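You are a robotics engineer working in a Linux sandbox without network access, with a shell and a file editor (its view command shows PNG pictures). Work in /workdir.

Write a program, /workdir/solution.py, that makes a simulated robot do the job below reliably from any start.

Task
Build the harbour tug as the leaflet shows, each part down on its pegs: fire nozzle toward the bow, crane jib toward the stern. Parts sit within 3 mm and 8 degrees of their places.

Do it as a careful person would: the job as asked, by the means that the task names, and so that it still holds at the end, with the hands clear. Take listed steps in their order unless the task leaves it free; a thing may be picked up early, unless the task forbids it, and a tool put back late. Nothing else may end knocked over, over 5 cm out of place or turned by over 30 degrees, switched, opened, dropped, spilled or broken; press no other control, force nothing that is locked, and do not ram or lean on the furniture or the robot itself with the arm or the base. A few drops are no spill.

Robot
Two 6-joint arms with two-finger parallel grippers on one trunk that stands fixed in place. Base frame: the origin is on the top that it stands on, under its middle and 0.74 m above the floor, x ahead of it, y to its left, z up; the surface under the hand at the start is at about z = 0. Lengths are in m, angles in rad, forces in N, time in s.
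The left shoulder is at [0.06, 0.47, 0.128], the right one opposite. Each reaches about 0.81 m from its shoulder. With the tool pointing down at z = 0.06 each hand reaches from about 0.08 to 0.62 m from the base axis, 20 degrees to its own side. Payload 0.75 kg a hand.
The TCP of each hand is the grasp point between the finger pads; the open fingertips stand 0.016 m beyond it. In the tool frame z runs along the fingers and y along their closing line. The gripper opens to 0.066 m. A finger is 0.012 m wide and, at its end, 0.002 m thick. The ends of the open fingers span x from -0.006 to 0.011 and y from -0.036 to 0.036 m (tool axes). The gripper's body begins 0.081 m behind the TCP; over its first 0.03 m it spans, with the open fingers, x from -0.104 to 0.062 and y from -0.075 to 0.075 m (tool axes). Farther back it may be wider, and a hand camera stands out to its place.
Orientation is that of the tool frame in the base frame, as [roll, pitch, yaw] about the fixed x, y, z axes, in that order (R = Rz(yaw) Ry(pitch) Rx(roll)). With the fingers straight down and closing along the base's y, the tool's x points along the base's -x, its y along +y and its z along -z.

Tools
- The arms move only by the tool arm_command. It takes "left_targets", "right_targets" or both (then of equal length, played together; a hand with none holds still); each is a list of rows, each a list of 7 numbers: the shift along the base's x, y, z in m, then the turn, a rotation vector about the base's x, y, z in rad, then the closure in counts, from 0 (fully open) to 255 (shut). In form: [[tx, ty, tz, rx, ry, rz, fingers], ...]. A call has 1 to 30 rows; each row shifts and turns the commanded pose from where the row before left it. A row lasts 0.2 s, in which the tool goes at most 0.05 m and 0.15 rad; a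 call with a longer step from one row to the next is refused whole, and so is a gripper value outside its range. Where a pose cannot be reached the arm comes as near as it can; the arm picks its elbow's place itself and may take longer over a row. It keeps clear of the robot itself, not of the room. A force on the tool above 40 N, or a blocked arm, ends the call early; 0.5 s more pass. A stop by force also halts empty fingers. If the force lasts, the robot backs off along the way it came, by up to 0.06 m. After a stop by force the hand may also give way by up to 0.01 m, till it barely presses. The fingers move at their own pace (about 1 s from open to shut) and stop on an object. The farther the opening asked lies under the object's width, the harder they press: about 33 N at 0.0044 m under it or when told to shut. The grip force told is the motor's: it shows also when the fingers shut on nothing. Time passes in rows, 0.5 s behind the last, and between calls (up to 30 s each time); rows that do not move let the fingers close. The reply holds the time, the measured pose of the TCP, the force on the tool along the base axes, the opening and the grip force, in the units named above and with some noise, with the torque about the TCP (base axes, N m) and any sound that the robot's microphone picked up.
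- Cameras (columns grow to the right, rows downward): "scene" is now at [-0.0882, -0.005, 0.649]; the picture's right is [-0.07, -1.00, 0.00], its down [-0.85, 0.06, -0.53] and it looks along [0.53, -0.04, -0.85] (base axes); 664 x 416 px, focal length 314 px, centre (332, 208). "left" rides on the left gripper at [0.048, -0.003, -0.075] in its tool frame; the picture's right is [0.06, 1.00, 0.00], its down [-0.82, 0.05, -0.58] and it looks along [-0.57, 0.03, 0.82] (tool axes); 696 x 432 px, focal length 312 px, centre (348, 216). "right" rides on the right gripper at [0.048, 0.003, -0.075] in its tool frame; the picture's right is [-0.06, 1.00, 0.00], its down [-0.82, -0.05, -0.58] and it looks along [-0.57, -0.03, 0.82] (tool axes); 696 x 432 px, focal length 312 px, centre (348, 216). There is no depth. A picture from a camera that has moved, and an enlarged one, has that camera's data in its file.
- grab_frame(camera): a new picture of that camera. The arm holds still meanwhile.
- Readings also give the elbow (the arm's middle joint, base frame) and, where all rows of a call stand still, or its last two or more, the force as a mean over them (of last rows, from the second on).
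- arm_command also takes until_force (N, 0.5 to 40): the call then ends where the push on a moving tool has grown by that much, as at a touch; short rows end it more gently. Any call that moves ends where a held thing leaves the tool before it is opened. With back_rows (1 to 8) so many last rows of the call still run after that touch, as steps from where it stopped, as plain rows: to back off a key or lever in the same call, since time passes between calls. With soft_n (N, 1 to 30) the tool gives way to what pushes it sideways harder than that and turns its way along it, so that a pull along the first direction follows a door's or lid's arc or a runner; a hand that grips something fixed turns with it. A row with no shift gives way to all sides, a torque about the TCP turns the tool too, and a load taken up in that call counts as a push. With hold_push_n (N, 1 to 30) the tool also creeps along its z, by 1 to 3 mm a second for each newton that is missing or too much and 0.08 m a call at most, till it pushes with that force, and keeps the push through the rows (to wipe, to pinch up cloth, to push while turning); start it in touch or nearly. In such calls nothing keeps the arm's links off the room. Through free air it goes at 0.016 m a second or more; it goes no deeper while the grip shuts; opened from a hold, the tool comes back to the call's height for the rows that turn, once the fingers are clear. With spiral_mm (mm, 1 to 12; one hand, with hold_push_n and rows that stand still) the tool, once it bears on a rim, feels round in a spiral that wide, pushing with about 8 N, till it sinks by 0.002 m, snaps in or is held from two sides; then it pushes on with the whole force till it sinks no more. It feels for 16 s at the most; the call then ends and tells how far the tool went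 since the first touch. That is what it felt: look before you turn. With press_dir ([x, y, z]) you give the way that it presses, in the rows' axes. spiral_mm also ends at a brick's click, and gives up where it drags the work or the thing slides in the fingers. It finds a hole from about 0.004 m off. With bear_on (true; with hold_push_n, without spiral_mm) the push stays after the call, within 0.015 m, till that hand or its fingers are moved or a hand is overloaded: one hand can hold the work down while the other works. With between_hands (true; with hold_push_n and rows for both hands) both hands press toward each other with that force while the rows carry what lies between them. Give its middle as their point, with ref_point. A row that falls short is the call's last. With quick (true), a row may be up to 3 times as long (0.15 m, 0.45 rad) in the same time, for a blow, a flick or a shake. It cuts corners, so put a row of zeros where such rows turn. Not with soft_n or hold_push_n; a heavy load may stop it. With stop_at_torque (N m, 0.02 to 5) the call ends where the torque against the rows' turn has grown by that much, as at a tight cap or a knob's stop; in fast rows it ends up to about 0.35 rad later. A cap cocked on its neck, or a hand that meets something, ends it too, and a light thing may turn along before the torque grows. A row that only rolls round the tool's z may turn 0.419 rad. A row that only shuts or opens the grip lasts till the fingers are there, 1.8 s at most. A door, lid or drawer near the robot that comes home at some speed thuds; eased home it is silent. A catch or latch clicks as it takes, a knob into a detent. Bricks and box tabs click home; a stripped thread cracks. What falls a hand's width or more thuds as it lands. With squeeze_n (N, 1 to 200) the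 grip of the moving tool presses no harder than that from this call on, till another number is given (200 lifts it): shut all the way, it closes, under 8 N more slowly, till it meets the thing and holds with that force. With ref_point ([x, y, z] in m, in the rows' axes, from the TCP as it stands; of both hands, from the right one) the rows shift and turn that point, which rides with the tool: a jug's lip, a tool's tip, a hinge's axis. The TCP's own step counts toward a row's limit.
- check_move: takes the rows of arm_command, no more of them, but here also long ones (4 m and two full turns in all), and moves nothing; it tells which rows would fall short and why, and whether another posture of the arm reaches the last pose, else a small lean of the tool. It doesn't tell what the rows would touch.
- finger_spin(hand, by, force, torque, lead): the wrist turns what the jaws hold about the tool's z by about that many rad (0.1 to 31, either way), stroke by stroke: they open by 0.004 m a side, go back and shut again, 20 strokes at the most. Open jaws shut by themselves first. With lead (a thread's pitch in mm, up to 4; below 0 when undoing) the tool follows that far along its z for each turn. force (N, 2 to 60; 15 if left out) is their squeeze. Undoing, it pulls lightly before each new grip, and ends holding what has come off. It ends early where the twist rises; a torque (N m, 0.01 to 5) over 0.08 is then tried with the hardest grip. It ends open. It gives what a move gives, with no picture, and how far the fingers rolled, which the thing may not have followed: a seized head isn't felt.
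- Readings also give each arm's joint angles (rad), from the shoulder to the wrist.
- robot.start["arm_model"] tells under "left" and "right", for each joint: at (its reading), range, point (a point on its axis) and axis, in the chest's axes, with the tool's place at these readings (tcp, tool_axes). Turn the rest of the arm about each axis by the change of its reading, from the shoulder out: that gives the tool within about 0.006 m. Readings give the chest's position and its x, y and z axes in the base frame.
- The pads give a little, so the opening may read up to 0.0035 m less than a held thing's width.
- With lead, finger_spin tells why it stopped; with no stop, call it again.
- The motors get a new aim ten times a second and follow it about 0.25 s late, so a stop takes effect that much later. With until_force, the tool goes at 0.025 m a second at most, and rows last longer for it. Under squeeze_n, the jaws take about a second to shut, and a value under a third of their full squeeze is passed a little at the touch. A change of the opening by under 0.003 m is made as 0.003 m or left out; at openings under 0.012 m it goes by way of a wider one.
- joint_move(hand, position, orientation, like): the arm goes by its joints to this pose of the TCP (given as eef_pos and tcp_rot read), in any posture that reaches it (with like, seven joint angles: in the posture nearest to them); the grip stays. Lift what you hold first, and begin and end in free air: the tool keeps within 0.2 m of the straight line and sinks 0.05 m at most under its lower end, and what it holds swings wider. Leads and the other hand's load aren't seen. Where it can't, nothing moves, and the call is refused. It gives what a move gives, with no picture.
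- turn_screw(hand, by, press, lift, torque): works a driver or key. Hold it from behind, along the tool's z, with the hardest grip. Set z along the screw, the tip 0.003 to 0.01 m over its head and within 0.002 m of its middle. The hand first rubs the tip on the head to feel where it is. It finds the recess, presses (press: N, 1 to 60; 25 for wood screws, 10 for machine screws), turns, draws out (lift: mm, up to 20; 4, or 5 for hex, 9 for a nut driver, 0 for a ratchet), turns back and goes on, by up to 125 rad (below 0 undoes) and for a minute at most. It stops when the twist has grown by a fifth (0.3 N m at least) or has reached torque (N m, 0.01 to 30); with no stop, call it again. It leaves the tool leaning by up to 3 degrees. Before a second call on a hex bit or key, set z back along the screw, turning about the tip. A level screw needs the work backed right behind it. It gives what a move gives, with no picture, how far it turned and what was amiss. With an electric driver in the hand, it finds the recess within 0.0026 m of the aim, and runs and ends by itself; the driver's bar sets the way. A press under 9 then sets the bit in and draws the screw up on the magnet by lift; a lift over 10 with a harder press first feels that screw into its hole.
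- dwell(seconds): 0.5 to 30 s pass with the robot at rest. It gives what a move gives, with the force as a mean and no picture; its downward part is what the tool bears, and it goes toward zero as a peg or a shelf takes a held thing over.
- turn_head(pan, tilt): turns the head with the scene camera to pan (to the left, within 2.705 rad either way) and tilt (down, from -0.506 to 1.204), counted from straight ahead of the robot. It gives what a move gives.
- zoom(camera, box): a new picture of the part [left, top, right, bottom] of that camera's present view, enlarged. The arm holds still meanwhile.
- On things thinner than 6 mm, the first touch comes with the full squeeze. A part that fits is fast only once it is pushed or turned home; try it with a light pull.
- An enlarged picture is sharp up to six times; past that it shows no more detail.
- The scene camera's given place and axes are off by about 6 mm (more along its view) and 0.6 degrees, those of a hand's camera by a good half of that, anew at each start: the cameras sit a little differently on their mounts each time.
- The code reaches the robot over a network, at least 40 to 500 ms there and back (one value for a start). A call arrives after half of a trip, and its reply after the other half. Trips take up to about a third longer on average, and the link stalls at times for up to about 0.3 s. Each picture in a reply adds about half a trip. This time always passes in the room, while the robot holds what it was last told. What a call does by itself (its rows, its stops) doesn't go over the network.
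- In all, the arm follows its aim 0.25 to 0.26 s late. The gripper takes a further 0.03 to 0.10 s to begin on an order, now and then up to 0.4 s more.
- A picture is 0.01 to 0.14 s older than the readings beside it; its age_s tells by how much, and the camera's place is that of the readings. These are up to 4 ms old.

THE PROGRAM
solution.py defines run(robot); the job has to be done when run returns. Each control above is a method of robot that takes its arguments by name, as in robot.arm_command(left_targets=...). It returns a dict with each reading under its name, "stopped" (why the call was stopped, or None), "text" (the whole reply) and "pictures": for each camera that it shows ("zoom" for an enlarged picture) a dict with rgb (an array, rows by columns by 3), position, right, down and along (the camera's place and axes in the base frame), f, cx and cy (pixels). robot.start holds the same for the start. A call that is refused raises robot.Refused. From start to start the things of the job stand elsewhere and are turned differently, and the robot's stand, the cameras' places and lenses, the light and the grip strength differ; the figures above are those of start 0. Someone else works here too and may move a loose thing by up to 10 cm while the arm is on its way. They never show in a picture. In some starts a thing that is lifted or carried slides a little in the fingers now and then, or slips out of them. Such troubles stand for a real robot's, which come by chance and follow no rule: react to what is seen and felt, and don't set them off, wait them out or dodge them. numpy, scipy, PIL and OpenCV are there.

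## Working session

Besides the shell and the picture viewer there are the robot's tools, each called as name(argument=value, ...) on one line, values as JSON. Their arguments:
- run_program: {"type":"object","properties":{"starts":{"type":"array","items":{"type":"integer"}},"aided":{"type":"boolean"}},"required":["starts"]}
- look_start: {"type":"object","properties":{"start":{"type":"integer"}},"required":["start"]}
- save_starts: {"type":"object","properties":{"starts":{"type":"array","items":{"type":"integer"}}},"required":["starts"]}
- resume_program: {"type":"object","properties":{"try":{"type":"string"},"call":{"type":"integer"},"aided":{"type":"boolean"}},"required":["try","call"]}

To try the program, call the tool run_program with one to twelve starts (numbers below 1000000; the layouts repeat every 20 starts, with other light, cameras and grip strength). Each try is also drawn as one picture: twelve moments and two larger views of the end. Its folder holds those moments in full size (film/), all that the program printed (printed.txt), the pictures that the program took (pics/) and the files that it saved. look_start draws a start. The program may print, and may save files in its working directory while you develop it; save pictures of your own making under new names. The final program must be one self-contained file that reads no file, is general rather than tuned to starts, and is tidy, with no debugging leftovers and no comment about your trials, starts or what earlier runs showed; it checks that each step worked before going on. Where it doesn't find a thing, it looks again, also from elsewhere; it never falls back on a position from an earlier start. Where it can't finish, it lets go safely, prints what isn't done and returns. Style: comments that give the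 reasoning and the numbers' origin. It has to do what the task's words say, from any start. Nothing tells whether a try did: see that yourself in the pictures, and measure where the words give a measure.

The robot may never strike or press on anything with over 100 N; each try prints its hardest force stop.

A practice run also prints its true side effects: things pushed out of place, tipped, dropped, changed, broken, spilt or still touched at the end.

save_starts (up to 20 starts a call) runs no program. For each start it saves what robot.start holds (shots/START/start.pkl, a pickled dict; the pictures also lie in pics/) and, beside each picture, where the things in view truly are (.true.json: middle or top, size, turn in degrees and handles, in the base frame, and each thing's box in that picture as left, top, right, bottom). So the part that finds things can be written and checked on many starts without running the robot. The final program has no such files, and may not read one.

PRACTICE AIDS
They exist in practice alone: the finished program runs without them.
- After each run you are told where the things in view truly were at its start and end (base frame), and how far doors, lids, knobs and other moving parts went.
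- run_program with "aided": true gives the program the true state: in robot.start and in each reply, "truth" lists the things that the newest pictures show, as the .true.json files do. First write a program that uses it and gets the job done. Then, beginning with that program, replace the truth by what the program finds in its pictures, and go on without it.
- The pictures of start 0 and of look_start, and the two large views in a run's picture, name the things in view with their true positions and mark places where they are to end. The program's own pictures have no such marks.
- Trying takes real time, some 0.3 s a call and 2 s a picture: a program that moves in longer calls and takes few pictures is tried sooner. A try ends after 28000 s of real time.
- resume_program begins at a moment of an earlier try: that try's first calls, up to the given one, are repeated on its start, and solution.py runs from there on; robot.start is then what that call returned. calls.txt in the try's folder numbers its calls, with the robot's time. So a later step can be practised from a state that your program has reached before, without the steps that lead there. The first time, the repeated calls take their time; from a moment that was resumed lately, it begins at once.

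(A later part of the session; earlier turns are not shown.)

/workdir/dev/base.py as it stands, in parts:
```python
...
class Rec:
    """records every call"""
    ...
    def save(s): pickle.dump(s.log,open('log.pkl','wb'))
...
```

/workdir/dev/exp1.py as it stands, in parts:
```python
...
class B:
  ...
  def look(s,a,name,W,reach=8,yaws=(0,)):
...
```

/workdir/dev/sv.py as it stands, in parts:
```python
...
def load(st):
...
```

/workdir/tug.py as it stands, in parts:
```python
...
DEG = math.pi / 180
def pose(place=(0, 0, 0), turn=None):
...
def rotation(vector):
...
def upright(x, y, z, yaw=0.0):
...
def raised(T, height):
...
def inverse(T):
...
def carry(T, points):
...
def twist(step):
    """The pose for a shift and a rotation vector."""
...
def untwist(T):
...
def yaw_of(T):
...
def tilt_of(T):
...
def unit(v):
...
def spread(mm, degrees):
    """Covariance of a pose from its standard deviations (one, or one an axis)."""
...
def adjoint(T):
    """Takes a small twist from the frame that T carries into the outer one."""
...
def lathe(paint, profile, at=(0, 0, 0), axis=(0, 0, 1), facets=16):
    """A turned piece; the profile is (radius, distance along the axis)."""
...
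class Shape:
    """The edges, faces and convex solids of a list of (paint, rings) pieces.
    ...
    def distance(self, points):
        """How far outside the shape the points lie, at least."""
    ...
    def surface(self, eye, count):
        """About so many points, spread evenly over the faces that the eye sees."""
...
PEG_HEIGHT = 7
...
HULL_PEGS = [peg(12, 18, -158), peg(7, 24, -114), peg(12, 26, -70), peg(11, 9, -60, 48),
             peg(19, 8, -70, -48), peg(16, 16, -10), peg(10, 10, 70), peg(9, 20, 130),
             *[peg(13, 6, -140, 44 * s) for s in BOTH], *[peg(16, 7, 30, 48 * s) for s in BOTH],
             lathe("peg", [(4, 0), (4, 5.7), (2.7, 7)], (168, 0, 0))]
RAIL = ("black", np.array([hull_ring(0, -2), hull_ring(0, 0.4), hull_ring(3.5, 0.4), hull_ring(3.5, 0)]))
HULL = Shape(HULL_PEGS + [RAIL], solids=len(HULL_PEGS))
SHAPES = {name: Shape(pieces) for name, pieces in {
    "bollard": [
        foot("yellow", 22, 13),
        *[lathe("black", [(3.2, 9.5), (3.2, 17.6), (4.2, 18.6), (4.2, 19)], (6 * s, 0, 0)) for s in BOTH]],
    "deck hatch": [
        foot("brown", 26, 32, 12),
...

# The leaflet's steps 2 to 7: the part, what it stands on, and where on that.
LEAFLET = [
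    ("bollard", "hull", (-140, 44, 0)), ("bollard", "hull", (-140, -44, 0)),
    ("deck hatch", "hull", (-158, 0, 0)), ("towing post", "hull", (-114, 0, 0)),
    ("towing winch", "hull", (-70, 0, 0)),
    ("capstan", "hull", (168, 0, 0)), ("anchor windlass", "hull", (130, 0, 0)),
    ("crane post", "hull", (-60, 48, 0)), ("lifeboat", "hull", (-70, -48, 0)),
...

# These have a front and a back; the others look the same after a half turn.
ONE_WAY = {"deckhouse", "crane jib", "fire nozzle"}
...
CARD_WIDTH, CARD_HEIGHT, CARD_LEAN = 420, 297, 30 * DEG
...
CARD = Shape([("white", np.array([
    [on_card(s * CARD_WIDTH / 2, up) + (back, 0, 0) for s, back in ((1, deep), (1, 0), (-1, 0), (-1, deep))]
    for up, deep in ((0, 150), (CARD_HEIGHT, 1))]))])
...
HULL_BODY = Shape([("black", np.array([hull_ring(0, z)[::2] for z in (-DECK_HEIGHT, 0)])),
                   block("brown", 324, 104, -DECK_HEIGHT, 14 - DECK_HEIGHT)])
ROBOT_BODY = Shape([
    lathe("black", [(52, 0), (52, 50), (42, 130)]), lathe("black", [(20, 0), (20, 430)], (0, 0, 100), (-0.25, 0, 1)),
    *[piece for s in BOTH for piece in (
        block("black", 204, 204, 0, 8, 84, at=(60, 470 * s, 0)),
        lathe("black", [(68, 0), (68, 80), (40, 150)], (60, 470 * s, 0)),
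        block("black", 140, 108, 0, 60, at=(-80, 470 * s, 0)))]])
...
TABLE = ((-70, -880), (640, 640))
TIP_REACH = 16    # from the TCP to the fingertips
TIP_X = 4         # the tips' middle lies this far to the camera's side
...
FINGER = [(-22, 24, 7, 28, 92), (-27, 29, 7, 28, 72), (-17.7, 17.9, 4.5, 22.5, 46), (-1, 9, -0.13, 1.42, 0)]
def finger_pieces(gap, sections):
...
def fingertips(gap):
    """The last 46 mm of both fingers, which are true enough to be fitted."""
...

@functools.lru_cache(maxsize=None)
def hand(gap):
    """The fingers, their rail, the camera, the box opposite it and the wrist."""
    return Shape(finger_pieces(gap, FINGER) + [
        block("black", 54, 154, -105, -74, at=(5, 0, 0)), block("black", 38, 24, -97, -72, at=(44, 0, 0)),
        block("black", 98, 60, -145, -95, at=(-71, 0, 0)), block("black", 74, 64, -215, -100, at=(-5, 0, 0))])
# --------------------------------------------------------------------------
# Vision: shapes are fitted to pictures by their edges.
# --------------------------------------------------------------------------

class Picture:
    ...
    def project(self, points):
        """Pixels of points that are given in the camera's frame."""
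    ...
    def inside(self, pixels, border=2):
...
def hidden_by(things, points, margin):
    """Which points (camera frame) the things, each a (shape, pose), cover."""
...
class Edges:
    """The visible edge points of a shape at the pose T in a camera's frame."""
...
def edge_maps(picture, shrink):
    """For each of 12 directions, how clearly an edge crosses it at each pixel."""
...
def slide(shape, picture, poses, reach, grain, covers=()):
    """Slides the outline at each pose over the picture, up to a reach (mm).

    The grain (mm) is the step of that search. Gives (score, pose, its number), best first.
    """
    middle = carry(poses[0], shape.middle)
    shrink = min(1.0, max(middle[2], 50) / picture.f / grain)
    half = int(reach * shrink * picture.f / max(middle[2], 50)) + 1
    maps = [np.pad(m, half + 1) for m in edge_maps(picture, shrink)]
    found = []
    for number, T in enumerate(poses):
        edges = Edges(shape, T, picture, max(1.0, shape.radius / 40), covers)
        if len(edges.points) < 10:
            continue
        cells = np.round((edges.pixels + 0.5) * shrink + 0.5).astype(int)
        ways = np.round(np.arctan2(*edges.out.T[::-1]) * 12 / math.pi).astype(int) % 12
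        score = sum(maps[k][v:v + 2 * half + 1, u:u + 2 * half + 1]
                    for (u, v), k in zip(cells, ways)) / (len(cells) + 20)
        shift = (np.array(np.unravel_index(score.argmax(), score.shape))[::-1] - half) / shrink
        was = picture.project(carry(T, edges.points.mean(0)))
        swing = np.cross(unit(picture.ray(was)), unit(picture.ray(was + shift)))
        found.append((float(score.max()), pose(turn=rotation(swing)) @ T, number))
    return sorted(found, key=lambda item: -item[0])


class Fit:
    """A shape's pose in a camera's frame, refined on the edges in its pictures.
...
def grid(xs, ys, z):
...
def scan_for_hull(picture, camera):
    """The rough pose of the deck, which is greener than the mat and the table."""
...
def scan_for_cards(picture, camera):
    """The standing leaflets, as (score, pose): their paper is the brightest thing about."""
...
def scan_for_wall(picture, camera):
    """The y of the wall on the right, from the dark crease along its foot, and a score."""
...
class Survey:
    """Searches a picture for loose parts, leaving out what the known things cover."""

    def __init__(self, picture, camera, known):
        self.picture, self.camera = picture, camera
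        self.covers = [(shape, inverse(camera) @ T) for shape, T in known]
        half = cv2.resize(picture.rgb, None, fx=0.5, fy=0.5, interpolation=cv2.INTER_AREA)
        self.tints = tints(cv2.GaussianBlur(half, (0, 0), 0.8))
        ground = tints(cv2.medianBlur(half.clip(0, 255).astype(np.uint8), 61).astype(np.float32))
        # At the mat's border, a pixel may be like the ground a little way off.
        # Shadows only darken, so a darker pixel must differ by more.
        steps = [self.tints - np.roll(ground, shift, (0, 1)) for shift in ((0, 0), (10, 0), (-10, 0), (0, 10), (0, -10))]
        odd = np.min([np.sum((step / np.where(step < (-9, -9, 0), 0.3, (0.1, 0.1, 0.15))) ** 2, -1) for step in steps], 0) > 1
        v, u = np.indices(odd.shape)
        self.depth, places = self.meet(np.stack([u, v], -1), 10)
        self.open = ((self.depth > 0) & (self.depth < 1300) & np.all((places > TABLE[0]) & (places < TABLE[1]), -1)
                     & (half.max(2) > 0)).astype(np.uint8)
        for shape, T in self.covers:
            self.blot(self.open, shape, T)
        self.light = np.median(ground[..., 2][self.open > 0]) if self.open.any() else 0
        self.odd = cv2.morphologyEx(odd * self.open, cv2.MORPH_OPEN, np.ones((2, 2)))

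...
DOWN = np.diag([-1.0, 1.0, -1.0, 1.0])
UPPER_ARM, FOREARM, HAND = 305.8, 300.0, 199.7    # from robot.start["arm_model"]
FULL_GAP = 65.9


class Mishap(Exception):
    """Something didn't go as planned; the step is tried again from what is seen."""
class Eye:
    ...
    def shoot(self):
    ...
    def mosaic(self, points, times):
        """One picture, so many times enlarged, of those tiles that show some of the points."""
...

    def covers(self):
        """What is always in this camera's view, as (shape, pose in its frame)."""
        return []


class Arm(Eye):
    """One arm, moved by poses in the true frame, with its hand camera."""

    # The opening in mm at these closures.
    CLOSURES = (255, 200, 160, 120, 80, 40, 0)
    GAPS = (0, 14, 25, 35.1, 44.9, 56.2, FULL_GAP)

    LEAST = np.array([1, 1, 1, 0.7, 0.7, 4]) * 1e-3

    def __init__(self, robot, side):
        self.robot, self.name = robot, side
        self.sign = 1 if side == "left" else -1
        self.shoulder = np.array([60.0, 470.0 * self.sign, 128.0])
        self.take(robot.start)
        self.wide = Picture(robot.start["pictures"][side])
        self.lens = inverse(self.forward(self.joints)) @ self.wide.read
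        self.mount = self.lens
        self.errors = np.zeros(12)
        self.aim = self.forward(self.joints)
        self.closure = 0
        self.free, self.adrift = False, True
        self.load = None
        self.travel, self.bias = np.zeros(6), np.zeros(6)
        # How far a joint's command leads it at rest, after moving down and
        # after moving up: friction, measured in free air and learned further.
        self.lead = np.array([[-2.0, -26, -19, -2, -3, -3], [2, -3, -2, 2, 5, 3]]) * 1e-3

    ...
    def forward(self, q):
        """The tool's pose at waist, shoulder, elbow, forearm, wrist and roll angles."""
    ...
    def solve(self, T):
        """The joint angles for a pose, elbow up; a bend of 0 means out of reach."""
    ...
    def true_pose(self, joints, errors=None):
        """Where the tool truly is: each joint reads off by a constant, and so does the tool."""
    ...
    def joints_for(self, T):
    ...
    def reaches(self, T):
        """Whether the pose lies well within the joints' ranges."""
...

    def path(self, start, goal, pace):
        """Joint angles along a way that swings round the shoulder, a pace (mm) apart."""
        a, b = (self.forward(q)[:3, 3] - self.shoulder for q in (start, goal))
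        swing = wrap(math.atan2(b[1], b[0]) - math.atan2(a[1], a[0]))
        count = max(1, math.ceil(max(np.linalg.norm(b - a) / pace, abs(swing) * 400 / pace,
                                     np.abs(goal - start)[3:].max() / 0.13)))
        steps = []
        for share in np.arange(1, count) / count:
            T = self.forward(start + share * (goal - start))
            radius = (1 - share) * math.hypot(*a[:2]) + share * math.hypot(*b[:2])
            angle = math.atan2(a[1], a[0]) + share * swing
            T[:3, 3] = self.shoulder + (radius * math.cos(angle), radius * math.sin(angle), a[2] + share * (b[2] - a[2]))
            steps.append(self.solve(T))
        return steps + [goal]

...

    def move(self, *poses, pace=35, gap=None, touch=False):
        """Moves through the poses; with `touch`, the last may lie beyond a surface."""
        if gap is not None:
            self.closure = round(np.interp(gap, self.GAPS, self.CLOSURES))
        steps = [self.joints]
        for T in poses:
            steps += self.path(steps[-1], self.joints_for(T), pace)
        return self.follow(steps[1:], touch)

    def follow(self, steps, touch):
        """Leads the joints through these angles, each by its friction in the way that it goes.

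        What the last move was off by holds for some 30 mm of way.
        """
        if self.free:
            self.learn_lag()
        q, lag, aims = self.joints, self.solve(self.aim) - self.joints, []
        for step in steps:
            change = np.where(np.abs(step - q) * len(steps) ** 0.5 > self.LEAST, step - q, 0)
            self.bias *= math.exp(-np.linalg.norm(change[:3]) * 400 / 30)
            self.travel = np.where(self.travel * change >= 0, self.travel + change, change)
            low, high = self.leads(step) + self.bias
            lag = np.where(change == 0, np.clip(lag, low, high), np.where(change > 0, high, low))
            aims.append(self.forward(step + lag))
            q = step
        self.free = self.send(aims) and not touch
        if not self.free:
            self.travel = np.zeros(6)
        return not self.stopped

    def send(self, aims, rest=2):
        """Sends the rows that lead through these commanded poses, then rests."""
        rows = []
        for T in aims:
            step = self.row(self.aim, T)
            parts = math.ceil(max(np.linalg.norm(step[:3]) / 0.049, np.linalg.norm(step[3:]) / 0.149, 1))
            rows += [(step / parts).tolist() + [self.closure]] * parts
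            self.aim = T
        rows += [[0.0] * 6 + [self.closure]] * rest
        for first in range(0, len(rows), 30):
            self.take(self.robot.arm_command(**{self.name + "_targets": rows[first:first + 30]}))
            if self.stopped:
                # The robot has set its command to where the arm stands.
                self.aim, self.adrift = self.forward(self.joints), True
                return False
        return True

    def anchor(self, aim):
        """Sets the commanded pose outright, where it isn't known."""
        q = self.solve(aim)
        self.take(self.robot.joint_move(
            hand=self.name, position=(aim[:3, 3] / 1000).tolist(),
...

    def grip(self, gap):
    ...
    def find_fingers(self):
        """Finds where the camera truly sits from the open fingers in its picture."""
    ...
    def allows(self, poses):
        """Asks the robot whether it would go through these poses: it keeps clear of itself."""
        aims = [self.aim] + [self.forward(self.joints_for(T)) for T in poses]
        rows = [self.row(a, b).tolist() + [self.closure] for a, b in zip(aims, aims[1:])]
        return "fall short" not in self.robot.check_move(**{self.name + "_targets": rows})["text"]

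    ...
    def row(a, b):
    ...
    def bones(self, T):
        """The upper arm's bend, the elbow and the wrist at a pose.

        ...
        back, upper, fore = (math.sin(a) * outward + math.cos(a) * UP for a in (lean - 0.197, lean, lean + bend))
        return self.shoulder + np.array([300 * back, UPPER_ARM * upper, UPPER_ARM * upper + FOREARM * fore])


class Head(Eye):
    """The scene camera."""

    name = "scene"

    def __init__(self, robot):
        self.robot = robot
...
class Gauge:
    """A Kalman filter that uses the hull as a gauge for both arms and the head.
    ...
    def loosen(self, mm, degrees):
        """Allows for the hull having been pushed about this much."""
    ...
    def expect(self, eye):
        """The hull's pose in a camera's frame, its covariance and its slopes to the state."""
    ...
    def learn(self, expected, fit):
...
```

View /tmp/a.png

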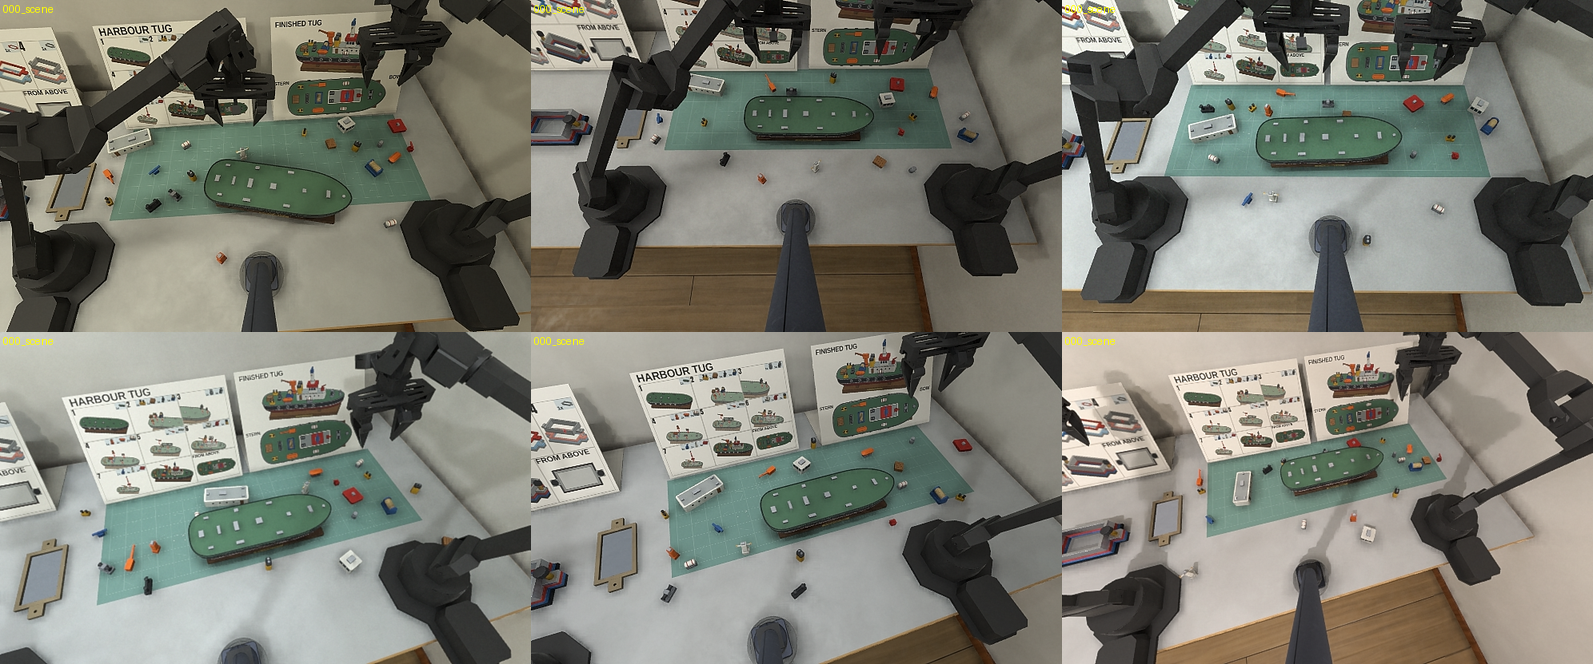

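```bash
cd /workdir && cat > build.sh <<'E'
#!/bin/bash
# tug.py: development build (lines marked #D are switched on); final.py: the same without them
cd /workdir
cat src/*.py | sed -E 's/^( *)#D /\1/' > tug.py
cat src/*.py | grep -vE '^ *#D ' > final.py
E
cat > src/00_head.py <<'E'
"""Builds the harbour tug: twenty parts, each found, picked up and set on its pegs."""

import collections
import copy
import functools
import itertools
import math

import cv2
import numpy as np
from scipy.spatial.transform import Rotation
#D from devlog import note, tw, keep

E
cat > dev/devlog.py <<'E'
import numpy as np, math, time, pickle
from scipy.spatial.transform import Rotation
np.set_printoptions(suppress=True,precision=2,linewidth=200)
class S: f=None; robot=None; t0=time.time(); kept=[]
def tw(T): return np.r_[T[:3,3],Rotation.from_matrix(T[:3,:3]).as_rotvec()*180/math.pi]
def note(*a):
    if S.f is None: return
    print('%4d'%(S.robot.n if S.robot else 0),*[('%.2f'%x if isinstance(x,(float,np.floating)) else x) for x in a],file=S.f,flush=True)
def keep(kind,**kw):
    if S.robot: S.kept.append(dict(kind=kind,n=S.robot.n,**kw))
E
cat > src/50_room.py <<'E'

# --------------------------------------------------------------------------
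# The room: what stands where, and the ways of a hand through it.
# --------------------------------------------------------------------------

class Room:
    """What is known of the things on the table, in the true frame."""

    BERTH = 18    # mm that a hand keeps from everything on its way

    def __init__(self, gauge):
        self.gauge = gauge
        # Until they are seen, the leaflets and the wall count as close by.
        self.cards = [upright(435, y, 0) for y in (-630, -210, 210, 630)]
        self.wall = -585
        self.loose = []    # the parts that lie about, each with a name and a pose
        self.built = {}    # for each step that is done, its part's pose on the hull

    def tug(self):
        """The deck's pegs and rail with all that is built in, as one shape."""
        pieces = HULL_PEGS + [(paint, carry(seat, rings)) for step, seat in self.built.items()
                              for paint, rings in SHAPES[LEAFLET[step].name].pieces]
        return Shape(pieces + [RAIL], solids=len(pieces))

    def seat(self, step):
        """Where on the hull a step's part belongs."""
        _, support, place = LEAFLET[step]
        return self.built.get(STEP_OF.get(support), np.eye(4)) @ pose(place)

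    def things(self, but=None):
        """Everything as (shape, pose, the mm by which it may be off)."""
        hull = self.gauge.hull
        return [(HULL_BODY, hull, 0), (HULL, hull, 0), (ROBOT_BODY, np.eye(4), 3),
                *[(CARD, T, 5) for T in self.cards],
                *[(SHAPES[LEAFLET[step].name], hull @ seat, 0) for step, seat in self.built.items()],
                *[(SHAPES[part.name], part.pose, 1.5) for part in self.loose if part is not but]]

    def space_round(self, points, radii, but=None):
        """The least distance from these balls to any thing, or 40 if it is more."""
        least = min(40, np.min(points[:, 1] - radii) - self.wall - 8)
        low, high = (points - radii[:, None]).min(0), (points + radii[:, None]).max(0)
        for shape, T, margin in self.things(but):
            middle = carry(T, shape.middle)
            if np.linalg.norm(middle - middle.clip(low, high)) < shape.radius + margin + least:
                local = carry(inverse(T), points)
                near = (np.abs(local - shape.middle) - (shape.high - shape.middle)).max(1) - radii < least + margin
                if near.any():
                    least = min(least, np.min(shape.distance(local[near]) - radii[near]) - margin)
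        return least

    def clearance(self, arm, T, gap, load=None, but=None):
        """How far the arm keeps from everything with its tool at a pose.

        Points of the hand need more room the farther they lie from the
        fingertips, as its lean is only known to a few degrees.
        """
        cloud = np.vstack([fingertips(round(gap)).cloud, hand(round(gap)).cloud[::2]])
        radii = 0.05 * (TIP_REACH - cloud[:, 2])
        points = carry(T, cloud)
        # A part may be seen up to 5 mm below the table, and is gripped where it is seen.
        least = np.min(points[:, 2] - radii) + 5
        if load:
            points = np.vstack([points, carry(T @ load.pose, SHAPES[load.name].cloud)])
            radii = np.append(radii, np.zeros(len(points) - len(radii)))
        bend, elbow, wrist = arm.bones(T)
        links = np.vstack([bend, np.linspace(elbow, wrist, 10)])
        return min(least, self.space_round(points, radii, but), self.space_round(links, np.full(11, 42), but))

    def route(self, arm, goal, gap):
        """Poses that lead up, across and down to the goal, no higher than need be."""
        start, best = arm.tool, (0, None)
        space = functools.partial(self.clearance, arm, gap=gap, load=arm.load)
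        # Close to something, a hand must only get no closer on its way up or down.
        needs = [min(self.BERTH, space(start) - 2), self.BERTH, min(self.BERTH, space(goal) - 2)]
        for lift, pull in sorted(itertools.product((0, 20, 40, 70, 110, 160, 220), (0, 60, 140)), key=sum):
            height = max(start[2, 3], goal[2, 3]) + lift
            way = [arm.eased(raised(T, height - T[2, 3]), pull) for T in (start, goal)] + [goal]
            joints = [arm.joints] + [arm.joints_for(T) for T in way]
            spare = math.inf
            for a, b, need in zip(joints, joints[1:], needs):
                for q in arm.path(a, b, 14):
                    spare = min(spare, space(arm.true_pose(q)) - need if q[2] > 0.2 else -math.inf)
                    if spare + self.BERTH / 2 <= best[0]:
                        break
                else:
                    continue
                break
            if spare >= 0:
                return way
            best = max(best, (spare + self.BERTH / 2, way), key=lambda item: item[0])
        if best[1] is None:
            raise Mishap("there is no clear way")
        return best[1]


# --------------------------------------------------------------------------
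# Planning: which hand takes a part, and how.
# --------------------------------------------------------------------------

Part = type("Part", (), {})
E
echo
```

```text
(no output)
```

```bash
cd /workdir && cat > src/50_room.py <<'E'

# --------------------------------------------------------------------------
# The room: what stands where, and the ways of a hand through it.
# --------------------------------------------------------------------------

@dataclasses.dataclass(eq=False)
class Part:
    """A loose part. Its pose is in the true frame, or in the tool's while it is held."""

    name: str
    pose: np.ndarray


class Room:
    """What is known of the things on the table, in the true frame."""

    def __init__(self, gauge, arms):
        self.gauge, self.arms = gauge, arms
        # Until they are seen, the leaflets and the wall count as close by.
        self.cards = [upright(435, y, 0) for y in (-630, -210, 210, 630)]
        self.wall = -585
        self.loose = []
        self.built = {}    # for each step that is done, its part's pose on the hull

    def tug(self):
        """The deck's pegs and rail with all that is built in, as one shape."""
        pieces = HULL_PEGS + [(paint, carry(seat, rings)) for step, seat in self.built.items()
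                              for paint, rings in SHAPES[step.name].pieces]
        return Shape(pieces + [RAIL], solids=len(pieces))

    def seat(self, step):
        """Where on the hull a step's part belongs."""
        return self.built.get(STEP_OF.get(step.support), np.eye(4)) @ pose(step.place)

    def fixtures(self):
        """All but the loose parts, as (shape, pose, the mm by which it may be off)."""
        hull = self.gauge.hull
        return [(HULL_BODY, hull, 0), (HULL, hull, 0), (ROBOT_BODY, np.eye(4), 3),
                *[(CARD, T, 5) for T in self.cards],
                *[(SHAPES[step.name], hull @ seat, 0) for step, seat in self.built.items()]]

    def things(self, but=None):
        return self.fixtures() + [(SHAPES[part.name], part.pose, 1.5) for part in self.loose if part is not but]

    def space_round(self, points, radii, but=None):
        """The least distance from these balls to any thing, or 40 if it is more."""
        least = min(40, np.min(points[:, 1] - radii) - self.wall - 8)
        low, high = (points - radii[:, None]).min(0), (points + radii[:, None]).max(0)
        for shape, T, margin in self.things(but):
            middle = carry(T, shape.middle)
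            if np.linalg.norm(middle - middle.clip(low, high)) < shape.radius + margin + max(least, 0):
                local = carry(inverse(T), points)
                near = (np.abs(local - shape.middle) - (shape.high - shape.middle)).max(1) - radii < least + margin
                if near.any():
                    least = min(least, np.min(shape.distance(local[near]) - radii[near]) - margin)
        return least

    def clearance(self, arm, T, gap, load=None, but=None):
        """How far the arm and its load keep from everything, with the tool at a pose.

        A point of the hand needs more room the farther it lies from the
        fingertips, as the hand's lean is only known to a few degrees.
        """
        cloud = hand_cloud(round(gap))
        points, radii = carry(T, cloud), 0.05 * (TIP_REACH - cloud[:, 2])
        # A part may be seen up to 5 mm too low, and is gripped where it is seen.
        over_table = np.min(points[:, 2] - radii) + 5
        if load:
            points = np.vstack([points, carry(T @ load.pose, SHAPES[load.name].cloud)])
            radii = np.append(radii, np.zeros(len(points) - len(radii)))
        bend, elbow, wrist = arm.bones(T)
        links = np.vstack([bend, np.linspace(elbow, wrist, 10)])
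        return min(over_table, self.space_round(points, radii, but),
                   self.space_round(links, np.full(len(links), LINK_RADIUS), but))

    def route(self, arm, goal, gap):
        """Poses that lead up, across and down to the goal, no higher than need be."""
        start = arm.tool
        space = functools.partial(self.clearance, arm, gap=gap, load=arm.load)
        detours = sorted(itertools.product((0, 20, 40, 70, 110, 160, 220), (0, 60, 140)), key=sum)
        # A moving hand strays by up to 10 mm. Where it starts or ends closer
        # to something, it must only get no closer on its way up or down.
        for berth, slack in ((20, 2), (10, 5)):
            needs = min(berth, space(start) - slack), berth, min(berth, space(goal) - slack)
            for lift, pull in detours:
                height = max(start[2, 3], goal[2, 3]) + lift
                way = [arm.eased(raised(T, height - T[2, 3]), pull) for T in (start, goal)] + [goal]
                joints = [arm.joints] + [arm.joints_for(T) for T in way]
                if all(q[2] > 0.2 and space(arm.true_pose(q)) >= needs[leg]
                       for leg in (1, 0, 2) for q in arm.path(joints[leg], joints[leg + 1], 14)):
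                    #D note('   route', arm.name, 'berth', berth, 'lift', lift, 'pull', pull, 'height', height)
                    return way
        return None

    def go(self, arm, goal, gap=None, then=()):
        """Takes the arm to the goal, unless there is no way there and to the poses after it."""
        for other in self.arms:
            if other is not arm and not arm.parked_at(goal):
                self.park(other)
        way = self.route(arm, goal, max(arm.gap, gap or 0))
        if way is None or not arm.allows(way + list(then)):
            #D note('   no way', arm.name, way is not None, tw(goal))
            return False
        # Each leg is a call of its own, as the arm would cut the corners.
        for T in way:
            if T is goal or np.linalg.norm(untwist(inverse(arm.tool) @ T) * (1, 1, 1, 100, 100, 100)) > 8:
                arm.move(T, gap=gap)
        return True

    def park(self, arm):
        if not arm.parked_at(arm.tool) and not self.go(arm, arm.rest):
            raise Mishap(f"the {arm.name} arm has no way back to its rest")

E
cat > src/55_plan.py <<'E'

# --------------------------------------------------------------------------
# Planning: which hand takes a part, and how. A cost of 1 is that of a hand
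# which leans by 30 degrees.
# --------------------------------------------------------------------------

LOOK = pose((0, 0, -58))    # from a grip back to where the hand looks; it clears the mast
HOVER = 32                  # from this high the camera sees the peg past a small part
TO_TAKE, TO_LEAVE = 10, 7   # the fingers open by so much more than a part's width

Hold = collections.namedtuple("Hold", "tool width cost")
Pick = collections.namedtuple("Pick", "cost arm part turn hold")


def turns(name):
    """The turns about its upright after which a part is the same."""
    count = 12 if name == "capstan" else 1 if name in ONE_WAY else 2
    return [upright(0, 0, 0, 2 * math.pi * k / count) for k in range(count)]


@functools.lru_cache(maxsize=None)
def holds(name):
    """The ways to hold a part, each with the tool's pose in the part's frame.

    The hand leans about the pads' middle, 4 mm behind the 10 mm wide tips.
    """
    height, *widths = GRIPS[name]
    found = []
    for quarter in range(4 if name in ONE_WAY else 2):
        width = widths[1 - quarter % 2]
        for lean in np.array([0, 15, -15, 30, -30, 42, -42]) * DEG if width else ():
            pad = upright(0, 0, height + 4 * math.cos(lean) + 5 * abs(math.sin(lean)), quarter * math.pi / 2)
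            tool = pad @ pose(turn=rotation((0, lean, 0))) @ DOWN @ pose((-TIP_X, 0, 4 - TIP_REACH))
            found.append(Hold(tool, width, (lean / (30 * DEG)) ** 2 + width / 100))
    return found


class Planner:
    def __init__(self, room):
        self.room = room
        self.mishaps = collections.Counter()

    def cost(self, arm, poses, gap, but=None):
        """What it costs to work at the first pose, coming by way of the others."""
        if not all(arm.reaches(T) for T in poses):
            return math.inf
        space = min(self.room.clearance(arm, T, gap, but=but) for T in poses)
        return arm.strain(poses[0]) + max(0, 2.5 - space) if space > 0 else math.inf

    def on_table(self, arm, T, hold, but=None):
        return self.cost(arm, [T, T @ pose((0, 0, -25)), T @ LOOK], hold.width + TO_TAKE, but)

    def seatings(self, arm, step, tool, width):
        """The turns with which a held part can be set on its pegs, as (cost, turn), best first."""
        seat = self.room.gauge.hull @ self.room.seat(step)
        found = [(self.cost(arm, [raised(seat @ turn @ tool, h) for h in (0, 15, HOVER)], width + TO_LEAVE), turn)
                 for turn in turns(step.name)]
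        return sorted((item for item in found if item[0] < math.inf), key=lambda item: item[0])

    def finishes(self, step):
        """The hands and holds with which a step can be done, as (cost, arm, hold), best first."""
        found = [(cost + hold.cost, arm, hold) for arm in self.room.arms for hold in holds(step.name)
                 for cost, _ in self.seatings(arm, step, hold.tool, hold.width)[:1]]
        return sorted(found, key=lambda item: item[0])

    def picks(self, parts, ways):
        """The picks of these parts in the ways given as (cost, arm, hold), best first."""
        found = [Pick(cost + self.on_table(arm, part.pose @ turn @ hold.tool, hold, part)
                      + self.mishaps[part.name, arm.name, hold.width, hold.cost], arm, part, turn, hold)
                 for part in parts for cost, arm, hold in ways for turn in turns(part.name)]
        return sorted((pick for pick in found if pick.cost < math.inf), key=lambda pick: pick.cost)

    def blame(self, pick):
        """Makes a hold that went wrong dearer, so that the next try is another."""
        self.mishaps[pick.part.name, pick.arm.name, pick.hold.width, pick.hold.cost] += 1

    def stopovers(self, arm, name, hold, finishes):
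        """Free places where this hand can set a part down for one of the finishes, best first."""
        shape, options = SHAPES[name], []
        for spot in grid(range(90, 500, 30), range(-300, 301, 30), 0):
            if self.room.space_round(spot[None] + (0, 0, 8), np.zeros(1)) > 28:
                for yaw in np.arange(12) * math.pi / 6:
                    place = upright(*spot, yaw)
                    cost = arm.strain(place @ hold.tool)
                    if cost < math.inf:
                        options += [(cost + more + other.strain(place @ after.tool), place, other, after)
                                    for more, other, after in finishes[:5]]
        for cost, place, other, after in sorted(options, key=lambda option: option[0]):
            if (cost < math.inf and self.room.space_round(carry(place, shape.cloud), np.zeros(len(shape.cloud))) > 20
                    and self.on_table(arm, place @ hold.tool, hold) + self.on_table(other, place @ after.tool, after) < cost + 0.1):
                yield place

E
python3 - <<'E'
import re
p='/workdir/src/25_kit.py'; s=open(p).read()
a=s.index("# The leaflet's steps 2 to 7"); b=s.index("# These have a front")
s=s[:a]+'''# The leaflet's steps 2 to 7, part by part: what each stands on, and where on that.
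Step = collections.namedtuple("Step", "name support place")
LEAFLET = [Step(*step) for step in (
    ("bollard", "hull", (-140, 44, 0)), ("bollard", "hull", (-140, -44, 0)),
    ("deck hatch", "hull", (-158, 0, 0)), ("towing post", "hull", (-114, 0, 0)),
    ("towing winch", "hull", (-70, 0, 0)),
    ("capstan", "hull", (168, 0, 0)), ("anchor windlass", "hull", (130, 0, 0)),
    ("crane post", "hull", (-60, 48, 0)), ("lifeboat", "hull", (-70, -48, 0)),
    ("life raft", "hull", (30, 48, 0)), ("life raft", "hull", (30, -48, 0)),
    ("deckhouse", "hull", (30, 0, 0)), ("crane jib", "crane post", (0, 0, 36)),
    ("wheelhouse", "deckhouse", (10, 0, 26)), ("fire nozzle", "deckhouse", (54, 0, 26)),
    ("smoke stack", "deckhouse", (-50, 15, 26)), ("smoke stack", "deckhouse", (-50, -15, 26)),
    ("roof", "wheelhouse", (0, 0, 25)), ("mast", "roof", (0, 0, 10)), ("radar", "mast", (0, 0, 44)))]
STEP_OF = {step.name: step for step in LEAFLET}

# How high above its underside the fingertips take a part, and its width
# between them along x and y; None where something sticks out that way.
GRIPS = {
    "bollard": (3, 22, 13), "deck hatch": (3, 26, 32), "towing post": (3, 15, 38), "towing winch": (3, 28, 44),
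    "capstan": (3, None, 15), "anchor windlass": (3, 18, 36), "crane post": (3, 20, 16), "lifeboat": (3, None, 19),
    "life raft": (3, 26, 14), "deckhouse": (10, None, 52), "crane jib": (3, None, 15), "wheelhouse": (8, 42, 40),
    "fire nozzle": (3, None, 14), "smoke stack": (8, 20, 15), "roof": (3, 50, 46), "mast": (3, 18, None),
    "radar": (3, 14, None)}

'''+s[b:]
s=s.rstrip('\n')+'''


@functools.lru_cache(maxsize=None)
def hand_cloud(gap):
    """Points all over the hand, closest together on the fingertips."""
    return np.vstack([fingertips(gap).cloud, hand(gap).cloud[::2]])


'''
open(p,'w').write(s)
p='/workdir/src/00_head.py'; s=open(p).read(); s=s.replace("import copy\n","import copy\nimport dataclasses\n"); open(p,'w').write(s)

p='/workdir/src/35_fit.py'; s=open(p).read()
a=s.index("    middle = carry(poses[0], shape.middle)"); b=s.index("        cells = np.round(")
s=s[:a]+'''    outlines = [Edges(shape, T, picture, max(1.0, shape.radius / 40), covers) for T in poses]
    shown = [number for number, edges in enumerate(outlines) if len(edges.points) >= 10]
    if not shown:
        return [(0.0, poses[0], 0)]
    scale = np.median(outlines[shown[0]].scale)
    shrink = min(1.0, 1 / scale / grain)
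    half = int(reach * shrink * scale) + 1
    maps = [np.pad(m, half + 1) for m in edge_maps(picture, shrink)]
    found = []
    for number in shown:
        T, edges = poses[number], outlines[number]
'''+s[b:]
s=s.rstrip('\n')+'''


def locate(shape, picture, poses, doubt, reach, covers):
    """The fit of a part that is near the first pose, or near one of the others."""
    start = slide(shape, picture, poses, reach, 0.45, covers)[0][1]
    return Fit(shape, [picture], poses[0], doubt, covers, start)

'''
open(p,'w').write(s)

p='/workdir/src/40_arm.py'; s=open(p).read()
s=s.replace("FULL_GAP = 65.9\n","LINK_RADIUS = 42\nFULL_GAP = 65.9\n")
s=s.replace('''        self.take(robot.start)
''','''        # At rest, the hand is out of the head's view and the other hand's way.
        self.rest = upright(260, 470 * self.sign, 330) @ DOWN
        self.take(robot.start)
''')
s=s.replace('''    def path(self, start''','''    def strain(self, T):
        """The cost of working at a pose: a nearly straight or folded arm is less exact."""
        bend = self.joints_for(T)[2]
        return 4 * (bend - np.clip(bend, 1.1, 2.3)) ** 2 if self.reaches(T) else math.inf

    def eased(self, T, pull):
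        """The pose drawn up to `pull` mm toward the middle of the arm's reach, and on till it is in reach."""
        for more in range(0, 300, 10):
            wrist = (T[:3, 3] - HAND * T[:3, 2] - self.shoulder) * (1, 1, 0)
            drawn = pose(unit(wrist) * np.clip(280 - np.linalg.norm(wrist), -pull - more, pull + more)) @ T
            if self.reaches(drawn):
                break
        return drawn

    def parked_at(self, T):
        return np.linalg.norm(T[:3, 3] - self.rest[:3, 3]) < 40

    def path(self, start''')
a=s.index("    def move(self, *poses"); b=s.index("    def follow(")
s=s[:a]+'''    def steps(self, poses, pace):
        steps = [self.joints]
        for T in poses:
            steps += self.path(steps[-1], self.joints_for(T), pace)
        return steps[1:]

    def move(self, *poses, pace=35, gap=None, touch=False):
        """Moves through the poses; with `touch`, the last may lie beyond a surface."""
        if gap is not None:
            self.closure = round(np.interp(gap, self.GAPS, self.CLOSURES))
        self.follow(self.steps(poses, pace), touch)

'''+s[b:]
s=s.replace('''        self.free = self.send(aims) and not touch
        if not self.free:
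            self.travel = np.zeros(6)
        return not self.stopped
''','''        self.free = False
        if touch:
            self.travel = np.zeros(6)
        self.send(aims)
        self.free = not touch
''')
s=s.replace('''                self.aim, self.adrift = self.forward(self.joints), True
                return False
        return True
''','''                self.aim, self.adrift, self.travel = self.forward(self.joints), True, np.zeros(6)
                #D note('   STOP', self.text)
                raise Mishap(f"the {self.name} arm was stopped: {self.stopped}")
''')
a=s.index("        aims = [self.aim] + [self.forward(self.joints_for"); b=s.index("        rows = [self.row(a, b).tolist()")
s=s[:a]+'''        steps = self.steps(poses, 35)
        aims = [self.aim] + [self.forward(q) for q in steps[::-math.ceil(len(steps) / 30)][::-1]]
'''+s[b:]
s=s.replace('''        return self.shoulder + np.array([300 * back, UPPER_ARM * upper, UPPER_ARM * upper + FOREARM * fore])
''','''        return self.shoulder + np.array([300 * back, UPPER_ARM * upper, UPPER_ARM * upper + FOREARM * fore])

    def body(self):
        """The links and the hand as they stand, each as (shape, pose)."""
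        joints = [self.shoulder, *self.bones(self.tool)]
        links = [lathe("black", [(LINK_RADIUS, 0), (LINK_RADIUS, np.linalg.norm(b - a))], a, b - a, 8)
                 for a, b in zip(joints, joints[1:])]
        return [(Shape(links), np.eye(4)), (hand(round(self.gap)), self.tool)]
''')
open(p,'w').write(s)
E
cat > src/60_look.py <<'E'

# --------------------------------------------------------------------------
# Looking: for the hull, for loose parts, and at what a hand is doing.
# --------------------------------------------------------------------------

class Lookout:
    PANS = (0.3, -0.45)    # between them, the head sees the whole table
    SURE = 0.5             # the least quality of a fit that is believed

    def __init__(self, room, head):
        self.room, self.gauge, self.head = room, room.gauge, head

    def covers(self, eye, things):
        """What a camera has before it, as (shape, pose in its frame)."""
        return eye.covers() + [(shape, inverse(eye.camera) @ T) for shape, T, *_ in things]

    def tug(self, eye, pictures, things=()):
        """Fits the tug to pictures, a wide one first, and lets the gauge learn. Gives its pose."""
        shape, covers = self.room.tug(), self.covers(eye, things)
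        for _ in range(2):
            expected = guess, doubt, _ = self.gauge.expect(eye)
            start, reach = guess, 2.5 * math.sqrt(np.trace(doubt[:3, :3]))
            if reach > 3:
                swing = math.ceil(2.5 * math.sqrt(doubt[5, 5]) / DEG)
                poses = [guess @ upright(0, 0, 0, yaw * DEG) for yaw in range(-swing, swing + 1)]
                start = slide(shape, pictures[0], poses, min(reach, 60), 1.0, covers)[0][1]
                start = Fit(shape, pictures[:1], guess, doubt, covers, start, rough=3.0).T
            fit = Fit(shape, pictures, guess, doubt, covers, start)
            miss = untwist(inverse(guess) @ fit.T)
            #D note('   tug', eye.name, 'q', fit.quality, 'reach', reach, 'maha', miss @ np.linalg.solve(doubt, miss), tw(inverse(guess) @ fit.T))
            # A fit that is seven standard deviations off has caught on something else.
            if fit.quality > 0.45 and miss @ np.linalg.solve(doubt, miss) < 7 ** 2:
                self.gauge.learn(expected, fit)
                return eye.camera @ fit.T
            self.gauge.loosen(8, 3)
        raise Mishap(f"the {eye.name} camera doesn't find the tug")

    def find_hull(self):
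        """Finds the hull anew with the head."""
        for arm in self.room.arms:
            self.room.park(arm)
        for pan in (-0.1, *self.PANS):
            self.head.turn(pan)
            hull, score = scan_for_hull(self.head.wide, self.head.camera)
            #D note('scan hull', score, tw(hull))
            if score > 0.3:
                self.gauge.place[:] = *hull[:3, 3], yaw_of(hull)
                self.gauge.loosen(8, 3)
                with contextlib.suppress(Mishap):
                    self.tug(self.head, [self.head.wide, self.head.zoom(carry(hull, HULL.corners))])
                    return
        raise Mishap("the hull is not to be seen")

    def calibrate(self, arm):
        """Looks at the hull from five postures that are as unlike as can be."""
        arm.grip(FULL_GAP)
        views = []
        for back, lean, roll, along in itertools.product((150, 80), (0, 25), (0, 1.4, -1.4, 2.6, -2.6), (0, -70, 70, -130, 130)):
            target = carry(self.gauge.hull, (along, 0, 0))
            heading = math.atan2(*(target - arm.shoulder)[1::-1])
            T = upright(*target, heading) @ twist((0, 0, 0, 0, -lean * DEG, 0)) @ upright(0, 0, back, roll) @ DOWN
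            # As yet, the fingertips may be 25 mm from where they are read.
            if arm.strain(T) < 1 and self.room.clearance(arm, T, FULL_GAP) > 30:
                views.append(T)
        joints = np.array([arm.joints_for(T) for T in views]).reshape(-1, 6) * (2, 2, 2, 1, 1, 0.4)
        unlike, seen = np.full(len(views), math.inf), 0
        for _ in range(min(len(views), 9)):
            k = unlike.argmax()
            unlike = np.minimum(unlike, np.linalg.norm(joints - joints[k], axis=1))
            if seen < 5 and self.room.go(arm, views[k]):
                arm.knows_mount = arm.knows_mount or arm.find_fingers()
                with contextlib.suppress(Mishap):
                    if arm.knows_mount:
                        self.tug(arm, [arm.shoot()])
                        seen += 1
        #D note('calibrated', arm.name, seen, len(views), arm.errors[:6] / DEG, arm.errors[6:9], arm.errors[9:] / DEG, tw(inverse(arm.lens) @ arm.mount))
        if seen < 3:
            raise Mishap(f"the {arm.name} hand gets too few views of the hull")

    def find_furniture(self):
        """Finds the leaflets and the wall; what isn't found keeps its cautious place."""
        for arm in self.room.arms:
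            self.room.park(arm)
        cards = []
        for pan in self.PANS:
            self.head.turn(pan)
            cards += scan_for_cards(self.head.wide, self.head.camera)
        self.room.cards = self.room.cards if len(cards) < 2 else []
        for _, card in sorted(cards, key=lambda item: -item[0]):
            if all(abs(card[1, 3] - other[1, 3]) > 0.9 * CARD_WIDTH for other in self.room.cards):
                self.room.cards.append(card)
        y, score = scan_for_wall(self.head.wide, self.head.camera)
        if score > 0.6:
            self.room.wall = y
        #D note('cards', [(round(s, 2), T[:2, 3].round()) for s, T in cards], 'wall', y, score)

    def missing(self):
        """The names of the parts that are yet to be built in and whose place isn't known."""
        wanted = collections.Counter(step.name for step in LEAFLET if step not in self.room.built)
        return list(wanted - collections.Counter(part.name for part in self.room.loose))

    def in_view(self, eye, camera, points):
        """Which points a camera at this pose would see well, with a part's room round them."""
        seen = carry(inverse(camera), points)
        things = self.room.fixtures() + [thing for arm in self.room.arms if arm is not eye for thing in arm.body()]
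        shown = eye.wide.inside(eye.wide.project(seen), 25) & (np.linalg.norm(seen, axis=1) < eye.RANGE)
        covers = eye.covers() + [(shape, inverse(camera) @ T) for shape, T, *_ in things]
        shown[shown] = ~hidden_by(covers, seen[shown], 6)
        return shown

    def survey(self, eye, cells, unseen):
        """Searches the unseen cells that a camera has in view, and marks them as seen."""
        shown = self.in_view(eye, eye.camera, cells) & (unseen > 0)
        if not shown.any():
            return
        points = (cells[shown, None] + grid((-40, 0, 40), (-40, 0, 40), 0)).reshape(-1, 3)
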